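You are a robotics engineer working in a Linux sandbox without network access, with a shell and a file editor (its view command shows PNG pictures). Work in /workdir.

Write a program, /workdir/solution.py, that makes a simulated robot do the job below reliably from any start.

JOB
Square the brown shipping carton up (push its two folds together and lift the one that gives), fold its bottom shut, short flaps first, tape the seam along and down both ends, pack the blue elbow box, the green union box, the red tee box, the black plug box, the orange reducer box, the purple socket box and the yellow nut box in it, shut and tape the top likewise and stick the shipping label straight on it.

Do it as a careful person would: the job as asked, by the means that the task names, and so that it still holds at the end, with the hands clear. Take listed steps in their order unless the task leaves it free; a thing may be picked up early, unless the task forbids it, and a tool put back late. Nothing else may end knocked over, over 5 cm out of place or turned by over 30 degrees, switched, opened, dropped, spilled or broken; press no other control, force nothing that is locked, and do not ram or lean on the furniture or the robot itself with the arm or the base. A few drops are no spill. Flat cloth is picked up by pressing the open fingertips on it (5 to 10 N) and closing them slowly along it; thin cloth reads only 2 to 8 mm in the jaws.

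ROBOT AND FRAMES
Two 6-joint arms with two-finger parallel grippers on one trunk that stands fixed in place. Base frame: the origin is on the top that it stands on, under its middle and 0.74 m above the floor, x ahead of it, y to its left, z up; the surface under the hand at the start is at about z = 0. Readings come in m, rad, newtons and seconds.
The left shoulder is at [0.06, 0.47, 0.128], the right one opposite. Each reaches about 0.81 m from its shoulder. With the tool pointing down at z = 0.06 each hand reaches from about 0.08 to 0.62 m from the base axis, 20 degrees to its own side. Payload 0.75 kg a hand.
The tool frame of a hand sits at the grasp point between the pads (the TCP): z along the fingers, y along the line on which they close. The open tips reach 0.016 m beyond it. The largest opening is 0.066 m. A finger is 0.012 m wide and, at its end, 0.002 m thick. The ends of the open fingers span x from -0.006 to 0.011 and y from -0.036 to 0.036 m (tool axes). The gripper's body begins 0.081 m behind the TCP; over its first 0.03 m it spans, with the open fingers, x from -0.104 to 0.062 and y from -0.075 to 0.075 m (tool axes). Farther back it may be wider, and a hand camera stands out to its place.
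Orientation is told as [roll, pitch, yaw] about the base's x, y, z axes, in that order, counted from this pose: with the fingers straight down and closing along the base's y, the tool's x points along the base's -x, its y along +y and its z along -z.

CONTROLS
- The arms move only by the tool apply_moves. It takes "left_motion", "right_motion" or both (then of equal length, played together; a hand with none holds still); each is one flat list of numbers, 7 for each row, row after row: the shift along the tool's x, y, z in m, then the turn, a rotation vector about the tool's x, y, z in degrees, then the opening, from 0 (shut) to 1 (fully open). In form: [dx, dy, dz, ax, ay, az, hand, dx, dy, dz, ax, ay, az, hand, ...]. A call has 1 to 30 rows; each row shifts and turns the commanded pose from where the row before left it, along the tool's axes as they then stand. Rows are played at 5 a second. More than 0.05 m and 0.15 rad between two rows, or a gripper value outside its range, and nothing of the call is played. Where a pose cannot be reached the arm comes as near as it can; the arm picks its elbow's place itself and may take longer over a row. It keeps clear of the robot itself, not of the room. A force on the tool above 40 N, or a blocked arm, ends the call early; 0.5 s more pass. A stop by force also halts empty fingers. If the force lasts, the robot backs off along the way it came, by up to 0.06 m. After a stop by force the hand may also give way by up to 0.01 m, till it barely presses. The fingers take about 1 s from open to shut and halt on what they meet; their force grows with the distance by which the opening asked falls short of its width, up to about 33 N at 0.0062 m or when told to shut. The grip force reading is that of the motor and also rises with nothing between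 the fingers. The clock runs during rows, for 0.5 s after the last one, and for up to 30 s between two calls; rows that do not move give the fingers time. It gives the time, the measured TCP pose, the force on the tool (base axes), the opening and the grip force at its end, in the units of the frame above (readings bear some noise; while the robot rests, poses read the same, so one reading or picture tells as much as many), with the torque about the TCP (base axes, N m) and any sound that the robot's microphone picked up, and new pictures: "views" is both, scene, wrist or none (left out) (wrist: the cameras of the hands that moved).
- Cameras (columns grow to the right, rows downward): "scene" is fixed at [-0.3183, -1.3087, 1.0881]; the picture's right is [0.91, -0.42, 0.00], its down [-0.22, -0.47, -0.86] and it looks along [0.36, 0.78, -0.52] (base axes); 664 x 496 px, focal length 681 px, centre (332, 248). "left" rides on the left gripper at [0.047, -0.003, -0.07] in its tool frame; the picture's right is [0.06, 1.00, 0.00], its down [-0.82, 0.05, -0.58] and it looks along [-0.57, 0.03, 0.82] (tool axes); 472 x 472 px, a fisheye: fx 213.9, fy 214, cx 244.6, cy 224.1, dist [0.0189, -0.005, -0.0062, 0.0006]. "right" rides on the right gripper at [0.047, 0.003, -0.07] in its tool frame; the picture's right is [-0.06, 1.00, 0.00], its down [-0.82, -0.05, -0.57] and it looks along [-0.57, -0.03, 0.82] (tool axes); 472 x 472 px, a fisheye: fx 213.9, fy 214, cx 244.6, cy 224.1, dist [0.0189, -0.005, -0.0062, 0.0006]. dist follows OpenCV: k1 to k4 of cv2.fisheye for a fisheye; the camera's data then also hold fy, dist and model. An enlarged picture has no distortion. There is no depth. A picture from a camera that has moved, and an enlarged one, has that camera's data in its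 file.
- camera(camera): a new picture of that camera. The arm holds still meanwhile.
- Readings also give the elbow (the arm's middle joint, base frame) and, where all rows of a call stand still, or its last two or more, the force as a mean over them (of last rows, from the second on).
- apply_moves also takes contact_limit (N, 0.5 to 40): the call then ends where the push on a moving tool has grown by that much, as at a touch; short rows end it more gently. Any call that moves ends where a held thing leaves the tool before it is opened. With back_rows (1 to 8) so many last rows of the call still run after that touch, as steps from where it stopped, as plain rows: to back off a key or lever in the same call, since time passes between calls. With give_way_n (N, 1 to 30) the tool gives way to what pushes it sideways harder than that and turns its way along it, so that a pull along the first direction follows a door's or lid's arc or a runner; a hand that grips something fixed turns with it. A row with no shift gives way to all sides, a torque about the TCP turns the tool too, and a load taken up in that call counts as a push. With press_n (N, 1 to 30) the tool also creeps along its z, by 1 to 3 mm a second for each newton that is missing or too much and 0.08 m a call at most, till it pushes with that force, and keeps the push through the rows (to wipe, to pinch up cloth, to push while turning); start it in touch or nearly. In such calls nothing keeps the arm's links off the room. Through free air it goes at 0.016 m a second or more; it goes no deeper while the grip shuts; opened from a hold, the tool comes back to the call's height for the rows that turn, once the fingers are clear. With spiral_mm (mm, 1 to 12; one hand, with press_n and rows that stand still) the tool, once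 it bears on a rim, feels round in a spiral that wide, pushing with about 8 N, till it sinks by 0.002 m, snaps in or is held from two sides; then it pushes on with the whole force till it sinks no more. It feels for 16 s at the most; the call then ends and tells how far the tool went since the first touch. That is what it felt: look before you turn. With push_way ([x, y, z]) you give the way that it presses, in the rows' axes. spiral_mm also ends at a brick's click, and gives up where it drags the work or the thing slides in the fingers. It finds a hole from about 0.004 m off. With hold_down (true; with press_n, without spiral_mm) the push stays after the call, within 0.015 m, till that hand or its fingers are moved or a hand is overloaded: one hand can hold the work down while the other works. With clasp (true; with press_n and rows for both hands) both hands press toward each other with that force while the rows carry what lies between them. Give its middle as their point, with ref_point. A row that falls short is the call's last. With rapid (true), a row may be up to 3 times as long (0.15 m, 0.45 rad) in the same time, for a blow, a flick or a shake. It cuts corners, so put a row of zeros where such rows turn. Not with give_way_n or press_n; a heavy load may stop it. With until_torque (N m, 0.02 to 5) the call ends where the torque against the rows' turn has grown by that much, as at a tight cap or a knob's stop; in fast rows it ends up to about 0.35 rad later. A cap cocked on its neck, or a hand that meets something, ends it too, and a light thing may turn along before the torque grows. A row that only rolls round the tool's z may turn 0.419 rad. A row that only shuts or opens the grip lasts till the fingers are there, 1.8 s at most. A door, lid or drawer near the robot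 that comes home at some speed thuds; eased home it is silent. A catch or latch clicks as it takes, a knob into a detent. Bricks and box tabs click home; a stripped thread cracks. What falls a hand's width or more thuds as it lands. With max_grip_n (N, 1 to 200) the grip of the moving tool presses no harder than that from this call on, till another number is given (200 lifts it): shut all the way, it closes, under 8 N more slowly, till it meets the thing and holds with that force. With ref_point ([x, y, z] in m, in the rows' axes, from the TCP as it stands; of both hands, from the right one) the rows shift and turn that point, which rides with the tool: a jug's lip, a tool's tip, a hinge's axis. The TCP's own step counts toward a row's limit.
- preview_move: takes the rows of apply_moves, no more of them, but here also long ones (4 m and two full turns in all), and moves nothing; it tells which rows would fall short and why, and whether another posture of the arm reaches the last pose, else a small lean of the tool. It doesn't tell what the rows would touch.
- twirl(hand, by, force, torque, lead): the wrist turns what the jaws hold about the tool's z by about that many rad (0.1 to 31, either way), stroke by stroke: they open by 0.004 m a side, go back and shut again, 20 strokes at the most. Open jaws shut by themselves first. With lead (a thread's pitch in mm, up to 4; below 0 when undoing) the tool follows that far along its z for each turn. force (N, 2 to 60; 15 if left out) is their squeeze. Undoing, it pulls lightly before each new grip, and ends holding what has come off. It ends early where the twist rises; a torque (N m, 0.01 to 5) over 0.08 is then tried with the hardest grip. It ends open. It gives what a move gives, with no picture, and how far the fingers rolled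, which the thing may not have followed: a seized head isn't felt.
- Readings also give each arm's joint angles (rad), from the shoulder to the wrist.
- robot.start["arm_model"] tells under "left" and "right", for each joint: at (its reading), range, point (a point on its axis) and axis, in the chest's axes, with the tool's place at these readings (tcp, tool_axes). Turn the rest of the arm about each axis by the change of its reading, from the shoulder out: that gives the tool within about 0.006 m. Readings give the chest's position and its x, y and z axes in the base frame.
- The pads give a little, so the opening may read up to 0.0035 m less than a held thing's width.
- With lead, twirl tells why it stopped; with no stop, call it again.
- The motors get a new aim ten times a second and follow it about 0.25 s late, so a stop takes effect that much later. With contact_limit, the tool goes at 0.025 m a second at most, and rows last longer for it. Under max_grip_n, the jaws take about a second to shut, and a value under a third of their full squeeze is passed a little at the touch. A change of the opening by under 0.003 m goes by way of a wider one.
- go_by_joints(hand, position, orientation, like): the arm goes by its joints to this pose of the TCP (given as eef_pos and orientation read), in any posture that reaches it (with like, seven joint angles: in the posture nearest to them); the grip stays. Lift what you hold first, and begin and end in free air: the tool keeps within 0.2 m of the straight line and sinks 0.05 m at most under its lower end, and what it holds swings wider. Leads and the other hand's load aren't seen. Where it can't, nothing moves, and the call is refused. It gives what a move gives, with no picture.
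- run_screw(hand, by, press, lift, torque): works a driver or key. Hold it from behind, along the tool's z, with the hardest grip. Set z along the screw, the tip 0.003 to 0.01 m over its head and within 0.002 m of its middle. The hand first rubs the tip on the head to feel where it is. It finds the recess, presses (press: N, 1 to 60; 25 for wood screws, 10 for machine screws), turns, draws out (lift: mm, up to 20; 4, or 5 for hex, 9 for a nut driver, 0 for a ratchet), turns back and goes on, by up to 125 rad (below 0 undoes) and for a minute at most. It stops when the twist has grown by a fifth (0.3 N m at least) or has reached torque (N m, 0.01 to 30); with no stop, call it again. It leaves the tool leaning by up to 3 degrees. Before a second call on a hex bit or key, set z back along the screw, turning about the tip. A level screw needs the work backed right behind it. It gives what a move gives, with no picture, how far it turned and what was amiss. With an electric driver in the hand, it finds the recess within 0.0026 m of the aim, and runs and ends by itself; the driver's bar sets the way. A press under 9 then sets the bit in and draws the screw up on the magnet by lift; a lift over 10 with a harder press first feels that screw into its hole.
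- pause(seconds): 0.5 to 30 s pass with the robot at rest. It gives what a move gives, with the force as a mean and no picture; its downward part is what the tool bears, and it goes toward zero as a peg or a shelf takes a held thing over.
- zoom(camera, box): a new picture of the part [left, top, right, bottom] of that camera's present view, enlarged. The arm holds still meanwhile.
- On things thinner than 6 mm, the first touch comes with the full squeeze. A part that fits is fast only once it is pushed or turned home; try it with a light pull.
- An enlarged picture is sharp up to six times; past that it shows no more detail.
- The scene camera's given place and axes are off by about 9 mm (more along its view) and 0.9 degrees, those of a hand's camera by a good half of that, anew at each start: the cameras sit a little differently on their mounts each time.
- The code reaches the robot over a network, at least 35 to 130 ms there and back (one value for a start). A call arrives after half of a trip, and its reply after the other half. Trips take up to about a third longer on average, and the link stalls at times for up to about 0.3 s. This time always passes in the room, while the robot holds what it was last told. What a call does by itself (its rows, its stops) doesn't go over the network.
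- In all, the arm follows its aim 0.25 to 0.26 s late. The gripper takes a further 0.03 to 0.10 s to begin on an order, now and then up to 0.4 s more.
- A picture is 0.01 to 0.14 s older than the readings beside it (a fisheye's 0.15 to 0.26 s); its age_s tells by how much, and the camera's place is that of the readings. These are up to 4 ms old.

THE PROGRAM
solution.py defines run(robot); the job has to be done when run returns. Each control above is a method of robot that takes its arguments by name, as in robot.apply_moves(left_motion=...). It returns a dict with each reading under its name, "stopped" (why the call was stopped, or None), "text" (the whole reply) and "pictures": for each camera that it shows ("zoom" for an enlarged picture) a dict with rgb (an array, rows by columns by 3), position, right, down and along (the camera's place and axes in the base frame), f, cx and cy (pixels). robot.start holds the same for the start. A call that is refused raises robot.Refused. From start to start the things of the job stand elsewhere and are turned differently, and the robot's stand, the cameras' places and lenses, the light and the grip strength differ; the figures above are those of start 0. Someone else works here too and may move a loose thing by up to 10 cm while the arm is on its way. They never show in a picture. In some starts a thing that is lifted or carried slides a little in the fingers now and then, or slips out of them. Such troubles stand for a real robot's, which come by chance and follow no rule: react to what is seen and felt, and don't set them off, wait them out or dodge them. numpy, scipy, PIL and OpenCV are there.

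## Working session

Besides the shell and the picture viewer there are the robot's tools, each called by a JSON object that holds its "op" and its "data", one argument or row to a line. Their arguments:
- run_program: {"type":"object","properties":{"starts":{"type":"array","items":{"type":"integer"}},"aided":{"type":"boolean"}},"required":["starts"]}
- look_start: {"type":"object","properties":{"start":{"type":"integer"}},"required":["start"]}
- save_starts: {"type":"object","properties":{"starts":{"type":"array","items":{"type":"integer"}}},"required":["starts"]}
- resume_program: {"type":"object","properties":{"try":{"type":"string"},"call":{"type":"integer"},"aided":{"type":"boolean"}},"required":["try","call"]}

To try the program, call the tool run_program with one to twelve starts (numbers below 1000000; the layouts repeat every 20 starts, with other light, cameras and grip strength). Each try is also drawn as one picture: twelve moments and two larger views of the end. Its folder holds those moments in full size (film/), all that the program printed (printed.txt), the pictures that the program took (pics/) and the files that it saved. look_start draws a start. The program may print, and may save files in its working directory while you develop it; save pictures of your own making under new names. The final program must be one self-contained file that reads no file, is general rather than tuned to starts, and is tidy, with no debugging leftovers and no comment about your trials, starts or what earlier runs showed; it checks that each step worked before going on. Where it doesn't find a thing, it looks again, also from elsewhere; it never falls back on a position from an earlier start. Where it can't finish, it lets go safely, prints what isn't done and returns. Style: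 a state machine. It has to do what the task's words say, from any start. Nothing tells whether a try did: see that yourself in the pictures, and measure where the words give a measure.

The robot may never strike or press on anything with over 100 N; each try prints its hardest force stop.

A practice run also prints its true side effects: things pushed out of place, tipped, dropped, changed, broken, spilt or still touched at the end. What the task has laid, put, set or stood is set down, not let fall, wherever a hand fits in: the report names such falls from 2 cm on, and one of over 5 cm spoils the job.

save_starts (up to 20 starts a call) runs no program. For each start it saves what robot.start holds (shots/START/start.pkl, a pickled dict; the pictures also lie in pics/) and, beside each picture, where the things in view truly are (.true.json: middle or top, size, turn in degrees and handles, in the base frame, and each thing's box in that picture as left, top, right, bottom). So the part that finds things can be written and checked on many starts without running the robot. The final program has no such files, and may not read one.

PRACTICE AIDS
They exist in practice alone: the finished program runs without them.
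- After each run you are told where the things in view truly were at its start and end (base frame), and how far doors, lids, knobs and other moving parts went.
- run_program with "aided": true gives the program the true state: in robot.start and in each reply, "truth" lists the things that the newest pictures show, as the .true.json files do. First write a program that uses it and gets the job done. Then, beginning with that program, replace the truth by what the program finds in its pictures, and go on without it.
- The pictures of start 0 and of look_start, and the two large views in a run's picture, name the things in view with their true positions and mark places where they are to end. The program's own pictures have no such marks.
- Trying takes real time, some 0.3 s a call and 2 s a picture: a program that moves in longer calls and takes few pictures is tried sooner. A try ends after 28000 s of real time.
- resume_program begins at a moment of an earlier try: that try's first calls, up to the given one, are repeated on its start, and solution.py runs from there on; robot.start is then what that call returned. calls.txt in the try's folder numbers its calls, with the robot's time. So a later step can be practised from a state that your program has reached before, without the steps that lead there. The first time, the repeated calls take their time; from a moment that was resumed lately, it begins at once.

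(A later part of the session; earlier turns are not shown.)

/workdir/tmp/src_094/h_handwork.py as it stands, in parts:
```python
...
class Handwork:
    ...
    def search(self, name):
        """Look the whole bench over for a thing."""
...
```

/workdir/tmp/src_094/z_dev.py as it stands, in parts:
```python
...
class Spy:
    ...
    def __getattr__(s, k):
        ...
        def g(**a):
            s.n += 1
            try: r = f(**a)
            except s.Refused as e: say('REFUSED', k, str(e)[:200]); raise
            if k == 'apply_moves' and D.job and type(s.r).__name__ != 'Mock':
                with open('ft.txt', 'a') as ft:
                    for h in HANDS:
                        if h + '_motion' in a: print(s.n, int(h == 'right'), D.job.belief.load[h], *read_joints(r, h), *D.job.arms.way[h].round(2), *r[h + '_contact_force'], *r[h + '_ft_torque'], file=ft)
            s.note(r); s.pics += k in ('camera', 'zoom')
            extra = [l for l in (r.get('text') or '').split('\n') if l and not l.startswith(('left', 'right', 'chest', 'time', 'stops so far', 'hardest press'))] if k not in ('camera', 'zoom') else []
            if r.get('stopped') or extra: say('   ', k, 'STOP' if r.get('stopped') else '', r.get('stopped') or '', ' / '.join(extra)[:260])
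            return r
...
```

```bash
cd /workdir; cat src/o_packing.py; sed -n 1,140p src/j_boxes.py
```

```text
# ---------------------------------------------------------------- packing

SLOTS = [(s, w) for w in (-0.033, 0.033) for s in (0.028, -0.028)]


class Packing(Turning):
    def in_carton(self, name):
        return name not in self.belief.holder and name not in self.eyes.unsure and self.eyes.over_carton(self.belief.pose(name)[0])

    def level_at(self, s, w):
        """The height of what lies in the carton under a box that is set down here."""
        site = self.site("left")
        points = site.point(s, w, 0) * FLAT + rim(0.03, 0.046, 1.0, 3) @ site.R.T
        solids = self.belief.solids(self.packed)
        return max([CARTON_FLOOR] + [1 - cast(point, -Z[None], solids)[0][0] for point in points if solids])

    def packing(self, hand, name, slot, floor, lean, nod, righted):
        """Boxes go in across the seam, with the hand's camera over the nearer long wall. The hand may lean
        along the seam, to pass between the short flaps, and nod, to keep its camera off the long one."""
        site, (s, w) = self.site("left"), slot
        down = frame(-Z, np.sign(w) * site.R[:, 0])
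        held = down @ attitude(self.belief[name])
        _, narrow, level = stance(held)
        level = turn(2, wrap(azimuth_of(site.R[:, 0]) - azimuth_of(level[:, narrow]), 180) * DEG) @ level
        spot = site.point(s, w, 0) * FLAT
        R = rot(site.R @ [nod * np.sign(w), -lean, 0] * DEG) @ rot(righted * rotvec(level @ held.T)) @ held
        place = self.holding(name, spot + (floor + np.abs(R[2]) @ BOX_SIZE / 2 + 0.003) * Z, R)
        opened = min(FULL_OPENING, self.arms.width(hand) + 0.012)
        outward = cross(unit((spot - SHOULDER[hand]) * FLAT), Z) * DEG
        hover = Pose(site.middle * FLAT + 0.235 * Z, rot((26 - lean / 2) * outward) @ place.R, 0.0)
        above = Pose(place.p * FLAT + 0.145 * Z, rot((8 - lean / 4) * outward) @ place.R, 0.0)
        near = [Pose(place.p * FLAT + max(z, place.p[2] + 0.02) * Z, place.R, 0.0) for z in (0.105, 0.06)]
        return {"hover": [hover], "above": [above, *near], "down": [place], "open": [place._replace(opening=opened)] * 2,
                "leave": [pose._replace(opening=opened) for pose in (near[0], above, hover)]}

    @staticmethod
    def packings(name, slots, floors, rightings=(1, 0.5, 0)):
        return {"left": [(20 * (floor - min(floors)) + 0.02 * k + np.hypot(lean, nod) / 45 + 0.5 * (1 - righted),
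                          name, slot, floor, lean, nod, righted)
                         for k, (slot, floor) in enumerate(zip(slots, floors)) if floor < min(floors) + 0.02
                         for lean in ((0, 5, 10, 15) if slot[0] > 0 else (-8, -4, 0, 4))
                         for nod in (0, 3, 6) for righted in rightings]}

    def ease_of_packing(self):
        """The planner's score for the least handy slot, with a box held squarely."""
        belief = self.belief
        belief.absent.update(BOXES[1:])
        belief[BOXES[0]][:], belief.holder[BOXES[0]] = [OFF_CENTRE / 2, 0, BOX_SIZE[2] / 2 - 0.002, 0, np.pi, 0], "left"
        return min(self.score(self.packing, self.packings(BOXES[0], [slot], [CARTON_FLOOR], [1]), touch=["carton"]) for slot in SLOTS)

    def pack_box(self, name):
        belief = self.belief
        if name not in belief.holder:
            if name in self.eyes.unsure:
                return self.inspect(name, ["left"])
            if not self.can_grip(name):
                return self.take_box_aside(name, self.carton_plots())
            self.pick_box(name)
        belief.loosen(name, IN_HAND * [1, 0.2, 1, 0.3, 0.3, 3])
        variants = self.packings(name, SLOTS, [self.level_at(*slot) for slot in SLOTS])
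        script = self.prepare("carton", self.packing, variants, touch=["carton", *self.packed])
        script.run("above", step=0.02, slack=0.02)
        script.run("down", step=0.012, slack=0.02)
        self.set_free(name, script.variants["left"][2])
        script.run("open", "leave", step=0.025)
        view = self.eyes.look("left")
        if self.eyes.study([view]).confirms(name) or self.eyes.glimpses(name, view):
            self.eyes.unsure.discard(name)
        else:
            self.inspect(name, ["left"], pitch=80)

    def carton_plots(self):
        state = self.belief["carton"]
        return [plot(state, state[3], LENGTH + 0.14, WIDTH + 0.24)]


# ---------------------------------------------------------------- carrying the small boxes

IN_HAND = np.array([0.003, 0.002, 0.003, 3 * DEG, 3 * DEG, 3 * DEG])
SET_DOWN = np.array([0.003, 0.003, 0.0005, 4 * DEG, 0.002, 0.002])
OFF_CENTRE, FINGER_ROOM, LEANS = 0.008, 0.092, (0, 20, -20, 38, -38)


def plot(centre, yaw, length, width):
    """A rectangle of the bench, as a tall placed solid."""
    return cuboid(length, width, 1.0, ""), turn(2, yaw), np.asarray(centre[:3]) * FLAT


def rim(length, width, z, count=14):
    """Points round a level rectangle."""
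    corners = np.array(rectangle(-length / 2, length / 2, -width / 2, width / 2, z))
    return np.vstack([np.linspace(a, b, count, endpoint=False) for a, b in zip(corners, np.roll(corners, -1, axis=0))])


def gaps_to(points, solids):
    """Distance of each point from the nearest of the placed solids' bounding boxes (negative inside)."""
    least = np.inf
    for solid, R, p in solids:
        least = np.minimum(least, distance_outside(np.abs((np.atleast_2d(points) - p) @ R) - solid.half))
    return least


def stance(R):
    """For a box with axes R: which axis is upright, which is the shorter level one, and the axes set exactly level."""
    upright = int(np.abs(R[2]).argmax())
    up = R[:, upright] * np.sign(R[2, upright])
    tilt = cross(up, Z)
    return upright, 1 if upright == 2 else 2, rot(unit(tilt) * np.arcsin(norm(tilt))) @ R


class Carrying(Surveying):
    def holding(self, name, p, R, opening=0.0):
        """The pose of the hand that brings the thing it holds to a place."""
        state = self.belief[name]
        tool_R = R @ attitude(state).T
        return Pose(p - tool_R @ state[:3], tool_R, opening)

    def box_grip(self, name, side, lean, opening):
        p, R = self.belief.pose(name)
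        upright, narrow, level = stance(R)
        down = frame(-Z, side * level[:, narrow])
        tool_R = down @ turn(1, lean * DEG)
        point = p + (BOX_SIZE[upright] / 2 - 0.002 - abs(lean) * 0.0002) * Z - OFF_CENTRE * down[:, 0]
        return {"hover": [Pose(point - 0.06 * tool_R[:, 2], tool_R, opening)],
                "down": [Pose(point - 0.03 * tool_R[:, 2], tool_R, opening), Pose(point, tool_R, opening)],
                "lift": [Pose(point + 0.06 * Z, tool_R, 0.0)]}

    def box_grips(self, leans):
        return [(abs(lean) / 40 + 30 * (FULL_OPENING - opening), side, lean, opening)
                for side in (1, -1) for lean in leans for opening in (FULL_OPENING, 0.056)]

    def can_grip(self, name, leans=(0,), least=0.004):
        options = self.options(lambda _, *variant: self.box_grip(name, *variant), {"left": self.box_grips(leans)})
        return bool(self.arms.rate("left", options["left"], Room(self.arms, "left", touch=[name], other=False), 1, least))

    def box_dragging(self, hand, name, shift, flip, azimuth, pitch):
        p, R = self.belief.pose(name)
        tool_R = rolled(frame(heading(azimuth, pitch), heading(azimuth + 90)), flip)
        top = p + BOX_SIZE[stance(R)[0]] / 2 * Z - 0.006 * unit(shift)

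        def at(share, z):
            return tip_pose(top + share * shift + z * Z, tool_R, 0.018)

        return {"hover": [at(0, 0.045)], "down": [at(0, 0.015), at(0, 0.002)], "drag": [at(1, 0.002)], "leave": [at(1, 0.05)]}

    def drag_box(self, name):
        """Draw a box that cannot be gripped where it lies out into the open, with the fingertips on its top."""
        arms, belief = self.arms, self.belief
        p = belief.pose(name)[0]
        solids = belief.solids([n for n in belief.things() if n in THINGS and n != name]) + FIXTURES
        shifts = []
        for length, azimuth in itertools.product((0.05, 0.08, 0.11, 0.15), range(0, 360, 20)):
            shift = length * heading(azimuth)
            gaps, reach = gaps_to(p + np.linspace(0, 1, 6)[:, None] * shift, solids), norm((p + shift - SHOULDER["left"]) * FLAT)
            if gaps.min() > min(gaps[0], 0.04) - 0.002:
                shifts.append((length + 4 * max(0, abs(reach - 0.37) - 0.14) + 8 * max(0, 0.06 - gaps[-1]), shift))
        variants = [(2 * cost + abs(pitch - 60) / 150, name, shift, flip, azimuth, pitch)
                    for cost, shift in sorted(shifts, key=lambda s: s[0])[:3]
                    for flip in (0, 1) for azimuth in range(0, 360, 30) for pitch in (70, 55, 42)]
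        if not variants:
            raise Trouble(f"the {name} box is hemmed in")
        script = self.prepare(name, self.box_dragging, {"left": variants})
        script.run("down")
        self.bear_down(["left"], 0.003)
        shift = script.variants["left"][1]
        belief.loosen(name, [0.01, 0.01, 0, 15 * DEG])
        belief[name][:3] += shift
        arms.follow(step=0.008, left=[Pose(arms.pose("left").p + shift)])
        script.run("leave", step=0.02)
        self.eyes.tumbled.add(name)
        self.inspect(name, ["left"], pitch=70)

    def take_box_aside(self, name, needed):
        """Move a box to where it is out of the way and can be gripped from straight above."""
        if name not in self.belief.holder:
            if not self.can_grip(name, LEANS):
                return self.drag_box(name)
            self.pick_box(name, LEANS)
        self.park_box(name, needed)

    def pick_box(self, name, leans=(0,), hand="left"):
        arms, belief = self.arms, self.belief
        if name in self.eyes.unsure:
            self.inspect(name, [hand])
        script = self.prepare(name, lambda _, *variant: self.box_grip(name, *variant), {hand: self.box_grips(leans)})
        self.eyes.unsure.add(name)
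        script.run("down", step=0.015, slack=0.007)
        arms.grip(**{hand: 0.0})
        if not BOX_SIZE[2] - 0.005 < arms.width(hand) < BOX_SIZE[1] + 0.003:
            arms.grip(**{hand: FULL_OPENING})
            self.eyes.tumbled.add(name)
            raise Trouble(f"the {name} box was missed")
        p, R = belief.pose(name)
        if abs(arms.width(hand) + 0.0005 - BOX_SIZE[stance(R)[1]]) > 0.004:
            R = R @ turn(0, -np.pi / 2)
            belief[name][:] = as_state(p * FLAT + BOX_SIZE[stance(R)[0]] / 2 * Z, R)
        arms.hold(name, hand, IN_HAND)
        self.eyes.unsure.discard(name)
        script.run("lift", step=0.02)
        if arms.width(hand) < arms.held_width[hand] - 0.003:
            arms.follow(step=0.01, must=False, **{hand: [Pose(arms.pose(hand).p - 0.042 * Z)]})
            belief.let_go(name, JUST_FOUND)
            arms.grip(**{hand: FULL_OPENING})
            raise Slipped(name)
        self.check_held(name)

    def check_held(self, name):
        """See how a thing sits in the fingers now."""
        self.belief.loosen(name, IN_HAND * [1, 0.2, 1, 0.3, 0.3, 3])
        self.eyes.study([self.eyes.look(self.belief.holder[name])])

    def box_placing(self, name, spot, R):
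        """Stages that set the held box down with its middle over a spot, turned as R."""
        hand = self.belief.holder[name]
        place = self.holding(name, spot + (BOX_SIZE[stance(R)[0]] / 2 + 0.002) * Z, R)
        opened = min(FULL_OPENING, self.arms.width(hand) + 0.013)
```

```bash
cd /workdir; grep -nE " roller|  cover|heard|grasp|TROUBLE" runs/094_start72/log.txt | sed 's/TRUE//; s/apply_moves//' | cut -c1-175 | sed -n '1,62p'; echo; grep -nE " (along|over|tilt|meet|down|off|tear) +roller|  cover" runs/094_start72/log.txt | sed 's/TRUE//; s/apply_moves//' | cut -c1-150 | tail -n 28
```

```text
238:#276 t509    grasp 31.8
243:#284 t529    hold roller[168  25  69] rot[ 5 -1  2] l[-3 -2 11] w41  [305  -1 126] yaw-36.0 tilt90 a87 bB90 fB90 lB90 rB90
244:#285 t531    lower roller[136   9 -40] rot[  0 -14   2] r[-3  1 -6] w22  [305  -1 126] yaw-36.0 tilt90 a87 bB90 fB90 lB90 rB90
245:#286 t533    touch roller[129   7 -42] rot[  0 -16   2] r[ 4 -3 -9] w22  [305  -1 126] yaw-36.0 tilt90 a87 bB90 fB90 lB90 rB90
246:#287 t534        heard: rip
247:#287 t534    stick roller[127  10 -37] rot[  0 -15   1] r[ 6 -4 -5] w22  [305  -1 126] yaw-36.0 tilt90 a87 bB90 fB90 lB90 rB90
248:#288 t537    climb roller[107  18  26] rot[ 2 -3  2] r[ 1  1 -3] w22  [305  -1 126] yaw-36.0 tilt90 a87 bB90 fB90 lB90 rB90
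251:#291 t544        heard: rip, rip
252:#291 t544    edge roller[70 15 12] rot[3 1 0] r[-2 -3  8] w22  [305  -1 126] yaw-36.0 tilt90 a87 bB90 fB90 lB90 rB90
253:#292 t547    aside roller[68 14 12] rot[3 2 0] l[-1 -2  1] w0  [305  -1 126] yaw-36.0 tilt90 a87 bB90 fB90 lB90 rB90
254:#293 t552        heard: rip, snap
255:#293 t552    along roller[-86  16  12] rot[3 2 0] r[ 1 -3  7] w22  [305  -1 126] yaw-36.0 tilt90 a87 bB90 fB90 lB90 rB90
256:#294 t555    anchor roller[-86  18  12] rot[3 2 0] l[ 1 -7 19] w0  [304  -2 126] yaw-36.0 tilt90 a87 bB90 fB90 lB90 rB90
257:#295 t558    over roller[-117   21    6] rot[  2 -19   0] r[2 1 3] w22  [304  -3 126] yaw-36.0 tilt90 a87 bB90 fB90 lB90 rB90
258:#296 t561    tilt roller[-155   18   -1] rot[  1 -35   1] r[-1  2 -6] w22  [304  -3 126] yaw-36.0 tilt90 a87 bB90 fB90 lB90 rB90
259:#297 t564    meet roller[-129   18   -8] rot[  1 -51   2] r[ 0  2 -6] w22  [304  -3 126] yaw-36.0 tilt90 a87 bB90 fB90 lB90 rB90
260:#298 t566    down roller[-124   14   -7] rot[  3 -59   0] r[-14   0   7] w22  [307  -7 126] yaw-35.0 tilt90 a87 bB90 fB90 lB90 rB90
261:#299 t567    off roller[-138   13  -11] rot[  0 -48   0] r[ 0 -1  3] w22  [307  -7 126] yaw-35.0 tilt90 a87 bB90 fB90 lB90 rB90
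262:#300 t568    meet roller[-135   14   -7] rot[  0 -50   0] r[ 0  0 -3] w22  [307  -7 126] yaw-35.0 tilt90 a87 bB90 fB90 lB90 rB90
263:#301 t571    down roller[-94  15  13] rot[  1 -68   0] r[ 1 -1  0] w22  [307  -7 126] yaw-35.0 tilt90 a87 bB90 fB90 lB90 rB90
264:#302 t572    off roller[-131   18   -7] rot[  1 -51   0] r[-2  0 -1] w22  [307  -7 126] yaw-35.0 tilt90 a87 bB90 fB90 lB90 rB90
265:#303 t574    meet roller[-136   16  -12] rot[  0 -51   1] r[ -1   3 -10] w22  [307  -7 126] yaw-35.0 tilt90 a87 bB90 fB90 lB90 rB90
266:#304 t577    down roller[-90  18  13] rot[  1 -71   1] r[ 2  1 -8] w22  [307  -7 126] yaw-35.0 tilt90 a87 bB90 fB90 lB90 rB90
267:#305 t578    off roller[-127   19   -5] rot[  1 -53   0] r[-3  3 -4] w22  [307  -7 126] yaw-35.0 tilt90 a87 bB90 fB90 lB90 rB90
268:#306 t582    tear roller[-118   20   88] rot[ 1 -5 -1] r[ 2  3 -7] w22  [307  -7 126] yaw-35.0 tilt90 a87 bB90 fB90 lB90 rB90
270:#308 t584    leave roller[-67  17  96] rot[ 1  0 -1] l[1 0 1] w0 r[ 0  4 -7] w22  [307  -6 127] yaw-35.0 tilt90 a87 bB90 fB90 lB90 rB90
285:#326 t628    cover [0.52 1.   0.  ]
286:#326 t628 TROUBLE do_check_tape:3325 :: the tape has gaps
301:#343 t657    grasp 31.9
306:#351 t678    hold roller[165  16  68] rot[ 2 -1  2] l[-2 -4 10] w41  [308  -8 126] yaw-35.0 tilt90 a87 bB90 fB90 fT2 lB90
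307:#352 t680    lower roller[133   7 -36] rot[  0 -13   2] r[-1  0 -2] w22  [308  -8 126] yaw-35.0 tilt90 a87 bB90 fB90 fT2 lB90
308:#353 t682    touch roller[128   8 -37] rot[  0 -16   1] r[ 4 -4 -5] w22  [308  -8 126] yaw-35.0 tilt90 a87 bB90 fB90 fT2 lB90
309:#354 t683        heard: rip
310:#354 t683    stick roller[127   7 -36] rot[  0 -15  -1] r[ 6 -4 -5] w23  [308  -8 126] yaw-35.0 tilt90 a87 bB90 fB90 fT2 lB90
311:#355 t686        heard: rip
312:#355 t686    climb roller[108  14  29] rot[ 1 -4  2] r[ 1  1 -2] w22  [308  -8 126] yaw-35.0 tilt90 a87 bB90 fB90 fT2 lB90
315:#358 t692        heard: rip
316:#358 t692    edge roller[74 16 12] rot[ 3  1 -1] r[-1 -2  7] w22  [308  -8 126] yaw-35.0 tilt90 a87 bB90 fB90 lB90
317:#359 t696        heard: rip
318:#359 t696    aside roller[72 14 12] rot[3 1 0] l[-1 -1 -1] w0  [309  -8 126] yaw-35.0 tilt90 a87 bB90 fB90 lB90
319:#360 t700        heard: rip, rip, rip
320:#360 t700    along roller[-83  14  12] rot[ 3  1 -1] r[ 1 -3  7] w22  [309  -8 126] yaw-35.0 tilt90 a87 bB90 fB90 lB90
321:#361 t703    anchor roller[-84  16  12] rot[3 1 0] l[ 1 -7 19] w0  [308  -9 126] yaw-35.0 tilt90 a87 bB90 fB90 lB90
322:#362 t706    over roller[-117   22    7] rot[  3 -18  -1] r[ 3 -1  3] w22  [308  -9 126] yaw-35.0 tilt90 a87 bB90 fB90 lB90
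323:#363 t710    tilt roller[-155   19   -2] rot[  1 -35   1] r[ 0  2 -7] w22  [308  -9 126] yaw-35.0 tilt90 a87 bB90 fB90 lB90
324:#364 t712    meet roller[-129   18  -11] rot[  1 -51   1] r[ 2  1 -9] w22  [308  -9 126] yaw-35.0 tilt90 a87 bB90 fB90 lB90
325:#365 t714    down roller[-127   17  -32] rot[  2 -54   2] r[-6  1 -4] w23  [308  -9 126] yaw-35.0 tilt90 a87 bB90 fB90 lB90
326:#366 t715    off roller[-146   21  -29] rot[  2 -43   1] r[ 1  1 -4] w23  [308  -9 126] yaw-35.0 tilt90 a87 bB90 fB90 lB90
327:#367 t717    meet roller[-143   19  -21] rot[  2 -46   1] r[ 1  0 -6] w23  [308  -9 126] yaw-35.0 tilt90 a87 bB90 fB90 lB90
328:#368 t720    down roller[-128   16  -32] rot[  2 -53   4] r[-7  0 -2] w24  [308  -9 126] yaw-35.0 tilt90 a87 bB90 fB90 lB90
329:#369 t721    off roller[-153   25  -33] rot[  3 -41   4] r[ 1  1 -4] w24  [308  -9 126] yaw-35.0 tilt90 a87 bB90 fB90 lB90
330:#370 t722    meet roller[-156   24  -32] rot[  3 -41   4] r[ 1  0 -6] w24  [308  -9 126] yaw-35.0 tilt90 a87 bB90 fB90 lB90
331:#371 t725    down roller[-129   24  -31] rot[  3 -54   7] r[-9  0 -3] w26  [310 -10 126] yaw-34.0 tilt90 a87 bB90 fB90 lB90
332:#372 t727    off roller[-158   31  -38] rot[  4 -40   5] r[ 0  0 -5] w25  [310 -10 126] yaw-34.0 tilt90 a87 bB90 fB90 lB90
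333:#373 t731        heard: snap
334:#373 t731    tear roller[-124   36   85] rot[ 6 -3  1] r[ 0  3 -6] w22  [310 -10 126] yaw-34.0 tilt90 a87 bB90 fB90 lB90
336:#375 t732    leave roller[-66  35  93] rot[6 1 0] l[-2 -2  1] w0 r[ 1  3 -7] w22  [310 -10 127] yaw-34.0 tilt90 a87 bB90 fB90 lB90
351:#395 t770    cover [0.95 1.   0.  ]
352:#395 t770 TROUBLE do_check_tape:3325 :: the tape has gaps
524:#603 t1061 TROUBLE follow:1335 < run:1706 < script_run:3613 < carry_carton:2957 < suit_carton_to:3035 < do_fold:3294 :: a move was stopped: stopped in row 4 (left hand): t
554:#637 t1116    grasp 31.8
559:#645 t1136    hold roller[167  14  67] rot[ 1 -1  1] l[ 0 -2 11] w42  [332  -6 126] yaw-40.0 tilt90 a88 bB90 fB90 lB90

841:#968 t1709    off roller[-127    6   -1] rot[ -1 -51   1] r[-3 -3  3] w22  None yaw-41.0 tilt90 aNone bT90 fB90 fT90 lT90 rT90
842:#969 t1710    meet roller[-132    8    3] rot[ -1 -51   1] r[-1 -1  5] w22  None yaw-41.0 tilt90 aNone bT90 fB90 fT90 lT90 rT90
844:#970 t1713    down roller[-87  10  15] rot[ -1 -72   1] r[ 1  0 -8] w22  None yaw-41.0 tilt90 aNone bT90 fB90 fT90 lT90 rT90
845:#971 t1715    off roller[-122    9    4] rot[ -1 -54   1] r[-3  0  2] w22  None yaw-41.0 tilt90 aNone bT90 fB90 fT90 lT90 rT90
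846:#972 t1718    tear roller[-112    8   89] rot[-1 -6  0] r[ 0  2 -8] w22  None yaw-41.0 tilt90 aNone bT90 fB90 fT90 lT90 rT90
863:#994 t1756    cover [1. 1. 0.]
897:#1027 t1821    along roller[-82   8  11] rot[1 1 0] r[-2 -2  5] w22  None yaw-41.0 tilt90 a88 bT90 fB90 fT90 lT90 rT90
900:#1029 t1828    over roller[-118   10    5] rot[  0 -19   0] r[-1 -1 -1] w22  [328 -13  52] yaw-41.0 tilt90 a88 bT90 fB90 fT90 lT90 rT90
901:#1030 t1831    tilt roller[-154    8    1] rot[ -1 -36   1] r[-3 -1 -7] w22  [328 -13  52] yaw-41.0 tilt90 a88 bT90 fB90 fT90 lT90 rT90
902:#1031 t1833    meet roller[-129    6   -6] rot[ -1 -52   1] r[-2 -2 -8] w22  [328 -13  52] yaw-41.0 tilt90 a88 bT90 fB90 fT90 lT90 rT90
903:#1032 t1835    down roller[-98   8  12] rot[  0 -67   0] r[-4 -2  3] w22  [328 -13  52] yaw-41.0 tilt90 a88 bT90 fB90 fT90 lT90 rT90
904:#1033 t1836    off roller[-131    6   -4] rot[ -1 -50   0] r[-1 -3  4] w21  [328 -13  52] yaw-41.0 tilt90 a88 bT90 fB90 fT90 lT90 rT90
905:#1034 t1838    meet roller[-128    7   -2] rot[ -1 -52   0] r[ 0 -4 -3] w21  [328 -13  52] yaw-41.0 tilt90 a88 bT90 fB90 fT90 lT90 rT90
906:#1035 t1840    down roller[-93  10  12] rot[  0 -69   0] r[-1 -2 -2] w22  [328 -13  52] yaw-41.0 tilt90 a88 bT90 fB90 fT90 lT90 rT90
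908:#1036 t1842    off roller[-125    6    1] rot[ -1 -51   0] r[-1 -4  5] w21  [328 -13  52] yaw-41.0 tilt90 a88 bT90 fB90 fT90 lT90 rT90
909:#1037 t1846    tear roller[-110    5   90] rot[-2 -7  0] r[-1  0 -7] w21  [328 -13  52] yaw-41.0 tilt90 a88 bT90 fB90 fT90 lT90 rT90
930:#1061 t1888    cover [1. 1. 0.]
962:#1095 t1963    along roller[-84  24  13] rot[6 1 0] r[ 0 -2  6] w22  None yaw-41.0 tilt90 a88 bT90 fB90 fT90 lT90 rT90
964:#1097 t1969    over roller[-121   16    5] rot[  2 -18   0] r[1 0 0] w22  None yaw-41.0 tilt90 a88 bT90 fB90 fT90 lT90 rT90
965:#1098 t1972    tilt roller[-154   16    2] rot[  1 -36   1] r[ 0  1 -5] w22  None yaw-41.0 tilt90 a88 bT90 fB90 fT90 lT90 rT90
966:#1099 t1974    meet roller[-130   13   -7] rot[  1 -52   2] r[ 1 -1 -7] w22  None yaw-41.0 tilt90 a88 bT90 fB90 fT90 lT90 rT90
967:#1100 t1976    down roller[-99  16  12] rot[  3 -66   0] r[-3 -1  5] w22  None yaw-41.0 tilt90 a88 bT90 fB90 fT90 lT90 rT90
968:#1101 t1978    off roller[-132   15   -5] rot[  2 -49   2] r[-1 -3  5] w22  None yaw-41.0 tilt90 a88 bT90 fB90 fT90 lT90 rT90
969:#1102 t1980    meet roller[-129   16    0] rot[  2 -51   2] r[ 1 -2  1] w22  None yaw-41.0 tilt90 a88 bT90 fB90 fT90 lT90 rT90
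971:#1103 t1982    down roller[-92  13  14] rot[  2 -68   1] r[ 0 -3  1] w22  None yaw-41.0 tilt90 a88 bT90 fB90 fT90 lT90 rT90
972:#1104 t1983    off roller[-127   13   -1] rot[  2 -51   1] r[-3 -2  4] w22  None yaw-41.0 tilt90 a88 bT90 fB90 fT90 lT90 rT90
973:#1105 t1987    tear roller[-111   13   90] rot[ 1 -7  1] r[-2  1 -5] w22  None yaw-41.0 tilt90 a88 bT90 fB90 fT90 lT90 rT90
991:#1126 t2044    cover [1. 1. 0.]
```

```bash
cd /workdir; cat > tmp/st3.py <<'E'
import glob,re,sys
for run in sys.argv[1:]:
  for d in sorted(glob.glob('/workdir/runs/%s_*'%run)):
    rows=[];cur=None;pend=''
    try: L=open(d+'/log.txt')
    except: continue
    for l in L:
        m=re.search(r' (\w+) +roller\[([^\]]*)\] rot\[([^\]]*)\]',l)
        if 'heard' in l: pend+=('S' if 'snap' in l else '')+('r' if 'rip' in l else '')
        if '  cover' in l and cur is not None: cur['cover']=l.split('cover')[1].strip()
        if not m: continue
        st=m[1]; p=[int(x) for x in m[2].split()]; r=[int(x) for x in m[3].split()]
        if st=='lower' and (cur is None or 'climb' in cur): cur={'n':0}; rows.append(cur); cur['z']=re.search(r'TRUE \[[^\]]* (\d+)\]',l)[1]
        if cur is not None:
            cur[st]=(p,r,pend); cur['n']+=st=='down'
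        pend=''
    for c in rows:
        print(d[-2:],c['z'].rjust(3),' '.join(f"{k[:2]}{c[k][0][0]:5d},{c[k][0][1]:3d},{c[k][0][2]:3d}/{c[k][1][1]:2d}{c[k][2]:2s}" for k in ('along','over','tilt','meet','down','off') if k in c),c['n'],c.get('cover'))
E
python3 tmp/st3.py 094
```

```text
61 126 al  -87,  6, 15/ 2r  ov -121,  7,  7/-18r  ti -158,  2, -3/-35   me -131,  2,-12/-51   do -128,  3,-34/-54r  of -150,  5,-31/-43   1 [1. 1. 1.]
61  54 al  -93,  5, 10/ 2r  ov -125,  2,  4/-18r  ti -157,  0, -5/-35   me -132, -2,-13/-51   do -131, -1,-39/-53r  of -151,  1,-37/-43   1 [1. 1. 1.]
65 126 al  -85, -1, 13/ 2r  ov -120,  0,  7/-18r  ti -156, -1, -3/-35   me -132, -2,-13/-50   do -126, -3,-34/-54r  of -148, -1,-29/-43   1 [1. 1. 1.]
65  52 al  -88,  5, 11/ 2r  ov -123,  4,  5/-18r  ti -158,  2, -4/-35   me -133,  0,-11/-51   do -131, -1,-34/-54r  of -146,  4,-28/-43   1 [1. 1. 1.]
66 126 al  -81,  5, 12/ 2r  ov -119,  6,  6/-17r  ti -154,  3, -5/-34   me -128,  0,-13/-50   do -126, -1,-37/-53r  of -146,  3,-33/-43   1 [1. 1. 1.]
66  52 al  -82,  2, 11/ 1r  ov -119,  2,  5/-19r  ti -152,  1, -2/-36   me -128, -1, -8/-52   do -127, -1,-31/-54r  of -144,  2,-32/-44   1 [1. 1. 1.]
67 126 al  -86, -4, 15/ 2r  ov -120,  0,  9/-17r  ti -154, -1,  2/-34   me -128, -6, -9/-50   do -127, -2,-35/-52r  of -150,  2,-30/-41   1 [1. 1. 1.]
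68 126 al  -86,  4, 12/ 3r  ov -119,  6,  6/-17r  ti -152,  4, -5/-34   me -126,  1,-15/-50   do -127, -3,-37/-53r  of -147,  2,-31/-43   1 [1. 1. 1.]
68  52 al  -83,  1, 11/ 1r  ov -121,  1,  4/-17r  ti -151, -4, -4/-34   me -128, -5,-15/-49   do -126, -3,-40/-52r  of -146,  1,-35/-41r  1 [1. 1. 1.]
70 126 al  -84, -1, 13/ 2r  ov -121, -2,  7/-16r  ti -153, -4, -4/-34   me -126, -5,-12/-50   do -127, -6,-37/-53r  of -147, -1,-33/-42   1 [1. 1. 1.]
70  52 al  -87, -2, 11/ 2r  ov -120, -1,  3/-17r  ti -153, -2, -4/-35   me -129, -4,-15/-50   do -127, -2,-37/-52r  of -146,  0,-32/-42   1 [1. 1. 1.]
71 126 al  -91, -1, 15/ 3r  ov -119,  1,  8/-18r  ti -158, -2, -3/-34   me -132, -1,-15/-50   do -128, -4,-36/-53r  of -149,  0,-32/-43   1 [1. 1. 1.]
71  54 al  -85,  1, 11/ 2r  ov -118,  2,  4/-17r  ti -151, -2, -4/-34   me -125, -2,-14/-50   do -124, -3,-38/-52r  of -146,  1,-37/-41   1 [1. 1. 1.]
72 126 al  -86, 16, 12/ 2Sr ov -117, 21,  6/-19   ti -155, 18, -1/-35   me -136, 16,-12/-51   do  -90, 18, 13/-71   of -127, 19, -5/-53   3 [0.52 1.   0.  ]
72 126 al  -83, 14, 12/ 1r  ov -117, 22,  7/-18   ti -155, 19, -2/-35   me -156, 24,-32/-41   do -129, 24,-31/-54   of -158, 31,-38/-40   3 [0.95 1.   0.  ]
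72 126 al  -82, 16, 12/ 1r  ov -116, 22,  7/-18r  ti -153, 20, -1/-35   me -156, 27,-34/-41   do -129, 26,-31/-54   of -159, 32,-37/-40   3 [0.95 1.   0.  ]
72  52 al  -82, 10, 11/ 0r  ov -119, 10,  5/-19r  ti -156,  8,  2/-36   me -132,  8,  3/-51   do  -87, 10, 15/-72S  of -122,  9,  4/-54   3 [1. 1. 0.]
72  52 al  -82,  8, 11/ 1r  ov -118, 10,  5/-19r  ti -154,  8,  1/-36   me -128,  7, -2/-52   do  -93, 10, 12/-69   of -125,  6,  1/-51r  2 [1. 1. 0.]
72  52 al  -84, 24, 13/ 1S  ov -121, 16,  5/-18   ti -154, 16,  2/-36   me -129, 16,  0/-51   do  -92, 13, 14/-68r  of -127, 13, -1/-51   2 [1. 1. 0.]
73 126 al  -88,  7, 13/ 3r  ov -118,  8,  6/-17r  ti -153,  7, -2/-34   me -127,  5,-12/-50   do -127,  3,-36/-53r  of -146,  6,-32/-42   1 [1. 1. 1.]
73  53 al  -82,  0, 10/ 2r  ov -115,  2,  5/-17r  ti -148, -2, -4/-34   me -123, -4,-12/-49r  do -123, -2,-40/-50r  of -143,  2,-36/-40   1 [1. 1. 1.]
74 126 al  -87,  5, 12/ 2r  ov -118,  4,  5/-18r  ti -155,  2, -7/-34   me -127,  2,-14/-50   do -127,  0,-43/-52r  of -158,  5,-43/-37   1 [1. 1. 1.]
74  52 al  -85,  1, 11/ 3r  ov -119,  1,  5/-17r  ti -149, -4, -5/-34r  me -125, -2,-14/-49   do -126, -4,-43/-51r  of -157,  4,-46/-37   1 [1. 1. 1.]
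76 126 al  -85,  8, 12/ 2r  ov -119,  9,  5/-18   ti -154,  7, -6/-35   me -128,  5,-14/-51   do -127,  6,-36/-54r  of -142, 10,-30/-44   1 [1. 1. 1.]
76  52 al  -82,  8, 11/ 1r  ov -121, -2,  6/-17r  ti -154, -4, -1/-35   me -130, -4,-10/-50   do -129, -4,-30/-54r  of -145, -2,-27/-43   1 [1. 1. 1.]
77 126 al  -86,  4, 12/ 2r  ov -119,  8,  5/-17r  ti -153,  6, -4/-34   me -127,  5,-12/-50   do -127,  2,-37/-53r  of -147,  6,-33/-42   1 [1. 1. 1.]
77  52 al  -82,  7, 12/ 2r  ov -117,  5,  6/-17r  ti -148,  3, -3/-35   me -123,  2,-12/-50   do -123,  0,-38/-53r  of -143,  6,-31/-41   1 [1. 1. 1.]
```

```bash
cd /workdir; sed -n '225,252p' runs/094_start72/log.txt | cut -c1-200; sed -n '296,316p' runs/094_start72/log.txt | cut -c1-200;  sed -n '878,898p' runs/094_start72/log.txt | cut -c1-200; ls runs/094_start72/looks | grep -E '^(28|29|30|32)'
```

```text
#262 t483 look lrs 0.2s car 350/377 
#262 t483       carton [306  -1 126] [-37   0   1] sk87 up[52 87 54 85] | TRUE [306   0 127] yaw-36.0 tilt90 a88 bB53 fB53 lB89 rB89
#262 t483 ===== fold cpu 33 pics 94 real 928
#262 t483 ===== take_gun cpu 33 pics 94 real 928
#262 t483   go r 0.96  q[ 0.4 -1.2  2.4 -0.1  1.3  0.2]
#266 t488 look rs 0.1s car 114/114 
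#266 t488       carton [306  -2 126] [-37   0   1] sk87 up[52 87 54 85] | TRUE [306   0 127] yaw-36.0 tilt90 a88 bB53 fB53 lB89 rB89
#266 t488   go r 0.16 [18, 0, -90] q[ 0.3  0.   2.  -0.1  1.6  3. ]
#270 t495 look rs 0.1s car 93/93 
#270 t495       carton [307  -2 126] [-37   0   1] sk87 up[52 87 54 85] | TRUE [306   0 127] yaw-36.0 tilt90 a88 bB53 fB53 lB89 rB89
#271 t498    down  r[-1 -1  0] w46 TRUE [306   0 127] yaw-36.0 tilt90 a88 bB53 fB53 lB89 rB89
#274 t502    settle  r[-2 -2 -1] w34 TRUE [306   0 127] yaw-36.0 tilt90 a88 bB53 fB53 lB89 rB89
#276 t509    lift  r[-2 -1 -1] w22 TRUE [306   0 127] yaw-36.0 tilt90 a88 bB53 fB53 lB89 rB89
#276 t509    grasp 31.8
#276 t509 ===== tape cpu 33 pics 98 real 966
#276 t509   go l 0.96 [0, 0, -50, 45] q[-1.2  0.3  1.   0.3  1.3 -0.6] r 0.94 [14] q[ 0.6  0.1  1.7 -0.5 -0.7  0.5]
#283 t526 look rls 0.2s car 180/204 gun 113/174[-1,-4,1] fee 58/88 
#283 t526       carton [306  -2 126] [-37   0   1] sk87 up[52 87 53 85] | TRUE [306   0 127] yaw-36.0 tilt90 a88 bB53 fB53 lB89 rB89
#284 t529    hold roller[168  25  69] rot[ 5 -1  2] l[-3 -2 11] w41 TRUE [305  -1 126] yaw-36.0 tilt90 a87 bB90 fB90 lB90 rB90
#285 t531    lower roller[136   9 -40] rot[  0 -14   2] r[-3  1 -6] w22 TRUE [305  -1 126] yaw-36.0 tilt90 a87 bB90 fB90 lB90 rB90
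#286 t533    touch roller[129   7 -42] rot[  0 -16   2] r[ 4 -3 -9] w22 TRUE [305  -1 126] yaw-36.0 tilt90 a87 bB90 fB90 lB90 rB90
#287 t534     apply_moves   heard: rip
#287 t534    stick roller[127  10 -37] rot[  0 -15   1] r[ 6 -4 -5] w22 TRUE [305  -1 126] yaw-36.0 tilt90 a87 bB90 fB90 lB90 rB90
#288 t537    climb roller[107  18  26] rot[ 2 -3  2] r[ 1  1 -3] w22 TRUE [305  -1 126] yaw-36.0 tilt90 a87 bB90 fB90 lB90 rB90
#290 t537 look rs 4.4s car 88/95 UNSURE ['gun']
#290 t537       carton [305  -3 126] [-36   0   1] sk88 up[90 89 90 89] | TRUE [305  -1 126] yaw-36.0 tilt90 a87 bB90 fB90 lB90 rB90
#291 t544     apply_moves   heard: rip, rip
#291 t544    edge roller[70 15 12] rot[3 1 0] r[-2 -3  8] w22 TRUE [305  -1 126] yaw-36.0 tilt90 a87 bB90 fB90 lB90 rB90
#333 t635   go r 1.03 [0, 0, -90] q[ 0.3  0.   2.  -0.1  1.6  2.9]
#337 t642 look rs 0.1s car 16/17 
#338 t645    down  r[3 0 4] w46 TRUE [307  -6 127] yaw-35.0 tilt90 a87 bB90 fB90 lB90
#341 t650    settle  r[ 1 -2  1] w35 TRUE [307  -6 127] yaw-35.0 tilt90 a87 bB90 fB90 lB90
#343 t657    lift  r[-2 -3  1] w22 TRUE [307  -6 127] yaw-35.0 tilt90 a87 bB90 fB90 lB90
#343 t657    grasp 31.9
#343 t657 ===== tape cpu 50 pics 120 real 1263
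#343 t657   go l 0.98 [0, 0, -50, 45] q[-1.2  0.3  1.1  0.3  1.2 -0.6] r 0.94 [14] q[ 0.6  0.1  1.7 -0.6 -0.8  0.6]
#350 t675 look rls 0.2s car 126/138 gun 103/167[-1,-4,2] fee 58/84 
#350 t675       carton [307  -8 126] [-35   0   1] sk88 up[89 89 87 88] | TRUE [307  -6 127] yaw-35.0 tilt90 a87 bB90 fB90 fT2 lB90 rB90
#351 t678    hold roller[165  16  68] rot[ 2 -1  2] l[-2 -4 10] w41 TRUE [308  -8 126] yaw-35.0 tilt90 a87 bB90 fB90 fT2 lB90
#352 t680    lower roller[133   7 -36] rot[  0 -13   2] r[-1  0 -2] w22 TRUE [308  -8 126] yaw-35.0 tilt90 a87 bB90 fB90 fT2 lB90
#353 t682    touch roller[128   8 -37] rot[  0 -16   1] r[ 4 -4 -5] w22 TRUE [308  -8 126] yaw-35.0 tilt90 a87 bB90 fB90 fT2 lB90
#354 t683     apply_moves   heard: rip
#354 t683    stick roller[127   7 -36] rot[  0 -15  -1] r[ 6 -4 -5] w23 TRUE [308  -8 126] yaw-35.0 tilt90 a87 bB90 fB90 fT2 lB90
#355 t686     apply_moves   heard: rip
#355 t686    climb roller[108  14  29] rot[ 1 -4  2] r[ 1  1 -2] w22 TRUE [308  -8 126] yaw-35.0 tilt90 a87 bB90 fB90 fT2 lB90
#357 t686 look rs 3.6s car 83/92 UNSURE ['gun']
#357 t686       carton [309 -10 126] [-35   0   1] sk88 up[90 89 90 89] | TRUE [308  -8 126] yaw-35.0 tilt90 a87 bB90 fB90 fT2 lB90
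#358 t692     apply_moves   heard: rip
#358 t692    edge roller[74 16 12] rot[ 3  1 -1] r[-1 -2  7] w22 TRUE [308  -8 126] yaw-35.0 tilt90 a87 bB90 fB90 lB90
#1011 t1785    lift  r[ 0 -2 -2] w22 TRUE None yaw-41.0 tilt90 a88 bT90 fT90 lB90 lT90
#1011 t1785    grasp 31.9
#1011 t1785 ===== tape cpu 150 pics 404 real 3218
#1011 t1785   go l 0.91 [0, -12, -50, 45] q[-1.1  0.3  1.4  0.1  0.9 -0.2] r 0.94 [14] q[ 0.6  0.1  1.9 -0.3 -0.9  0.3]
#1017 t1800 look rls 0.2s car 90/98 gun 110/175[,0,-1,1] 
#1017 t1800       carton [327 -13  52] [-42   0   0] sk92 up[90 89 90 89] | TRUE [328 -13  52] yaw-41.0 tilt90 a88 bB90 bT90 fT90 lT90 rT90
#1018 t1803    hold roller[167  25  66] rot[ 5 -1  1] l[-1 -4 10] w41 TRUE [328 -13  52] yaw-41.0 tilt90 a88 bB90 bT90 fT90 lT90 rT90
#1019 t1806    lower roller[133   5 -38] rot[  0 -14   2] r[-2 -1 -6] w21 TRUE [328 -13  52] yaw-41.0 tilt90 a88 bB90 bT90 fT90 lT90 rT90
#1020 t1807    touch roller[128   3 -39] rot[  0 -16   1] r[ 3 -5 -8] w21 TRUE [328 -13  52] yaw-41.0 tilt90 a88 bB90 bT90 fT90 lT90 rT90
#1021 t1808     apply_moves   heard: rip
#1021 t1808    stick roller[127   9 -37] rot[  1 -15   1] r[ 4 -7 -7] w22 TRUE [328 -13  52] yaw-41.0 tilt90 a88 bB90 bT90 fT90 lT90 rT90
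#1022 t1811    climb roller[109  19  26] rot[ 3 -4  3] r[ 2  1 -4] w22 TRUE [328 -13  52] yaw-41.0 tilt90 a88 bB90 bT90 fT90 lT90 rT90
#1024 t1811 look rs 0.1s car 53/55 gun 97/173[,1,-2,1] 
#1024 t1811       carton [327 -13  52] [-42   0   0] sk92 up[90 89 90 89] | TRUE [328 -13  52] yaw-41.0 tilt90 a88 bB90 bT90 fT90 lT90 rT90
#1025 t1814     apply_moves   heard: rip
#1025 t1814    edge roller[72  8 11] rot[1 1 0] r[-1 -3  5] w22 TRUE [328 -13  52] yaw-41.0 tilt90 a88 bB90 bT90 fT90 lT90 rT90
#1026 t1817     apply_moves   heard: rip
#1026 t1817    aside roller[72  5 11] rot[0 1 1] l[ 0 -1 -2] w0 TRUE None yaw-41.0 tilt90 a88 bT90 fB90 fT90 lT90 rT90
#1027 t1821     apply_moves   heard: rip, rip, rip
#1027 t1821    along roller[-82   8  11] rot[1 1 0] r[-2 -2  5] w22 TRUE None yaw-41.0 tilt90 a88 bT90 fB90 fT90 lT90 rT90
#1028 t1824    anchor roller[-83   9  11] rot[1 0 1] l[ 2 -6 18] w0 TRUE [328 -13  52] yaw-41.0 tilt90 a88 bT90 fB90 fT90 lT90 rT90
283.pkl
283_l.jpg
283_r.jpg
283_s.jpg
290.pkl
290_r.jpg
290_s.jpg
307_tear.jpg
320.pkl
320_r.jpg
320_s.jpg
326.pkl
326_l.jpg
326_r.jpg
326_s.jpg
```

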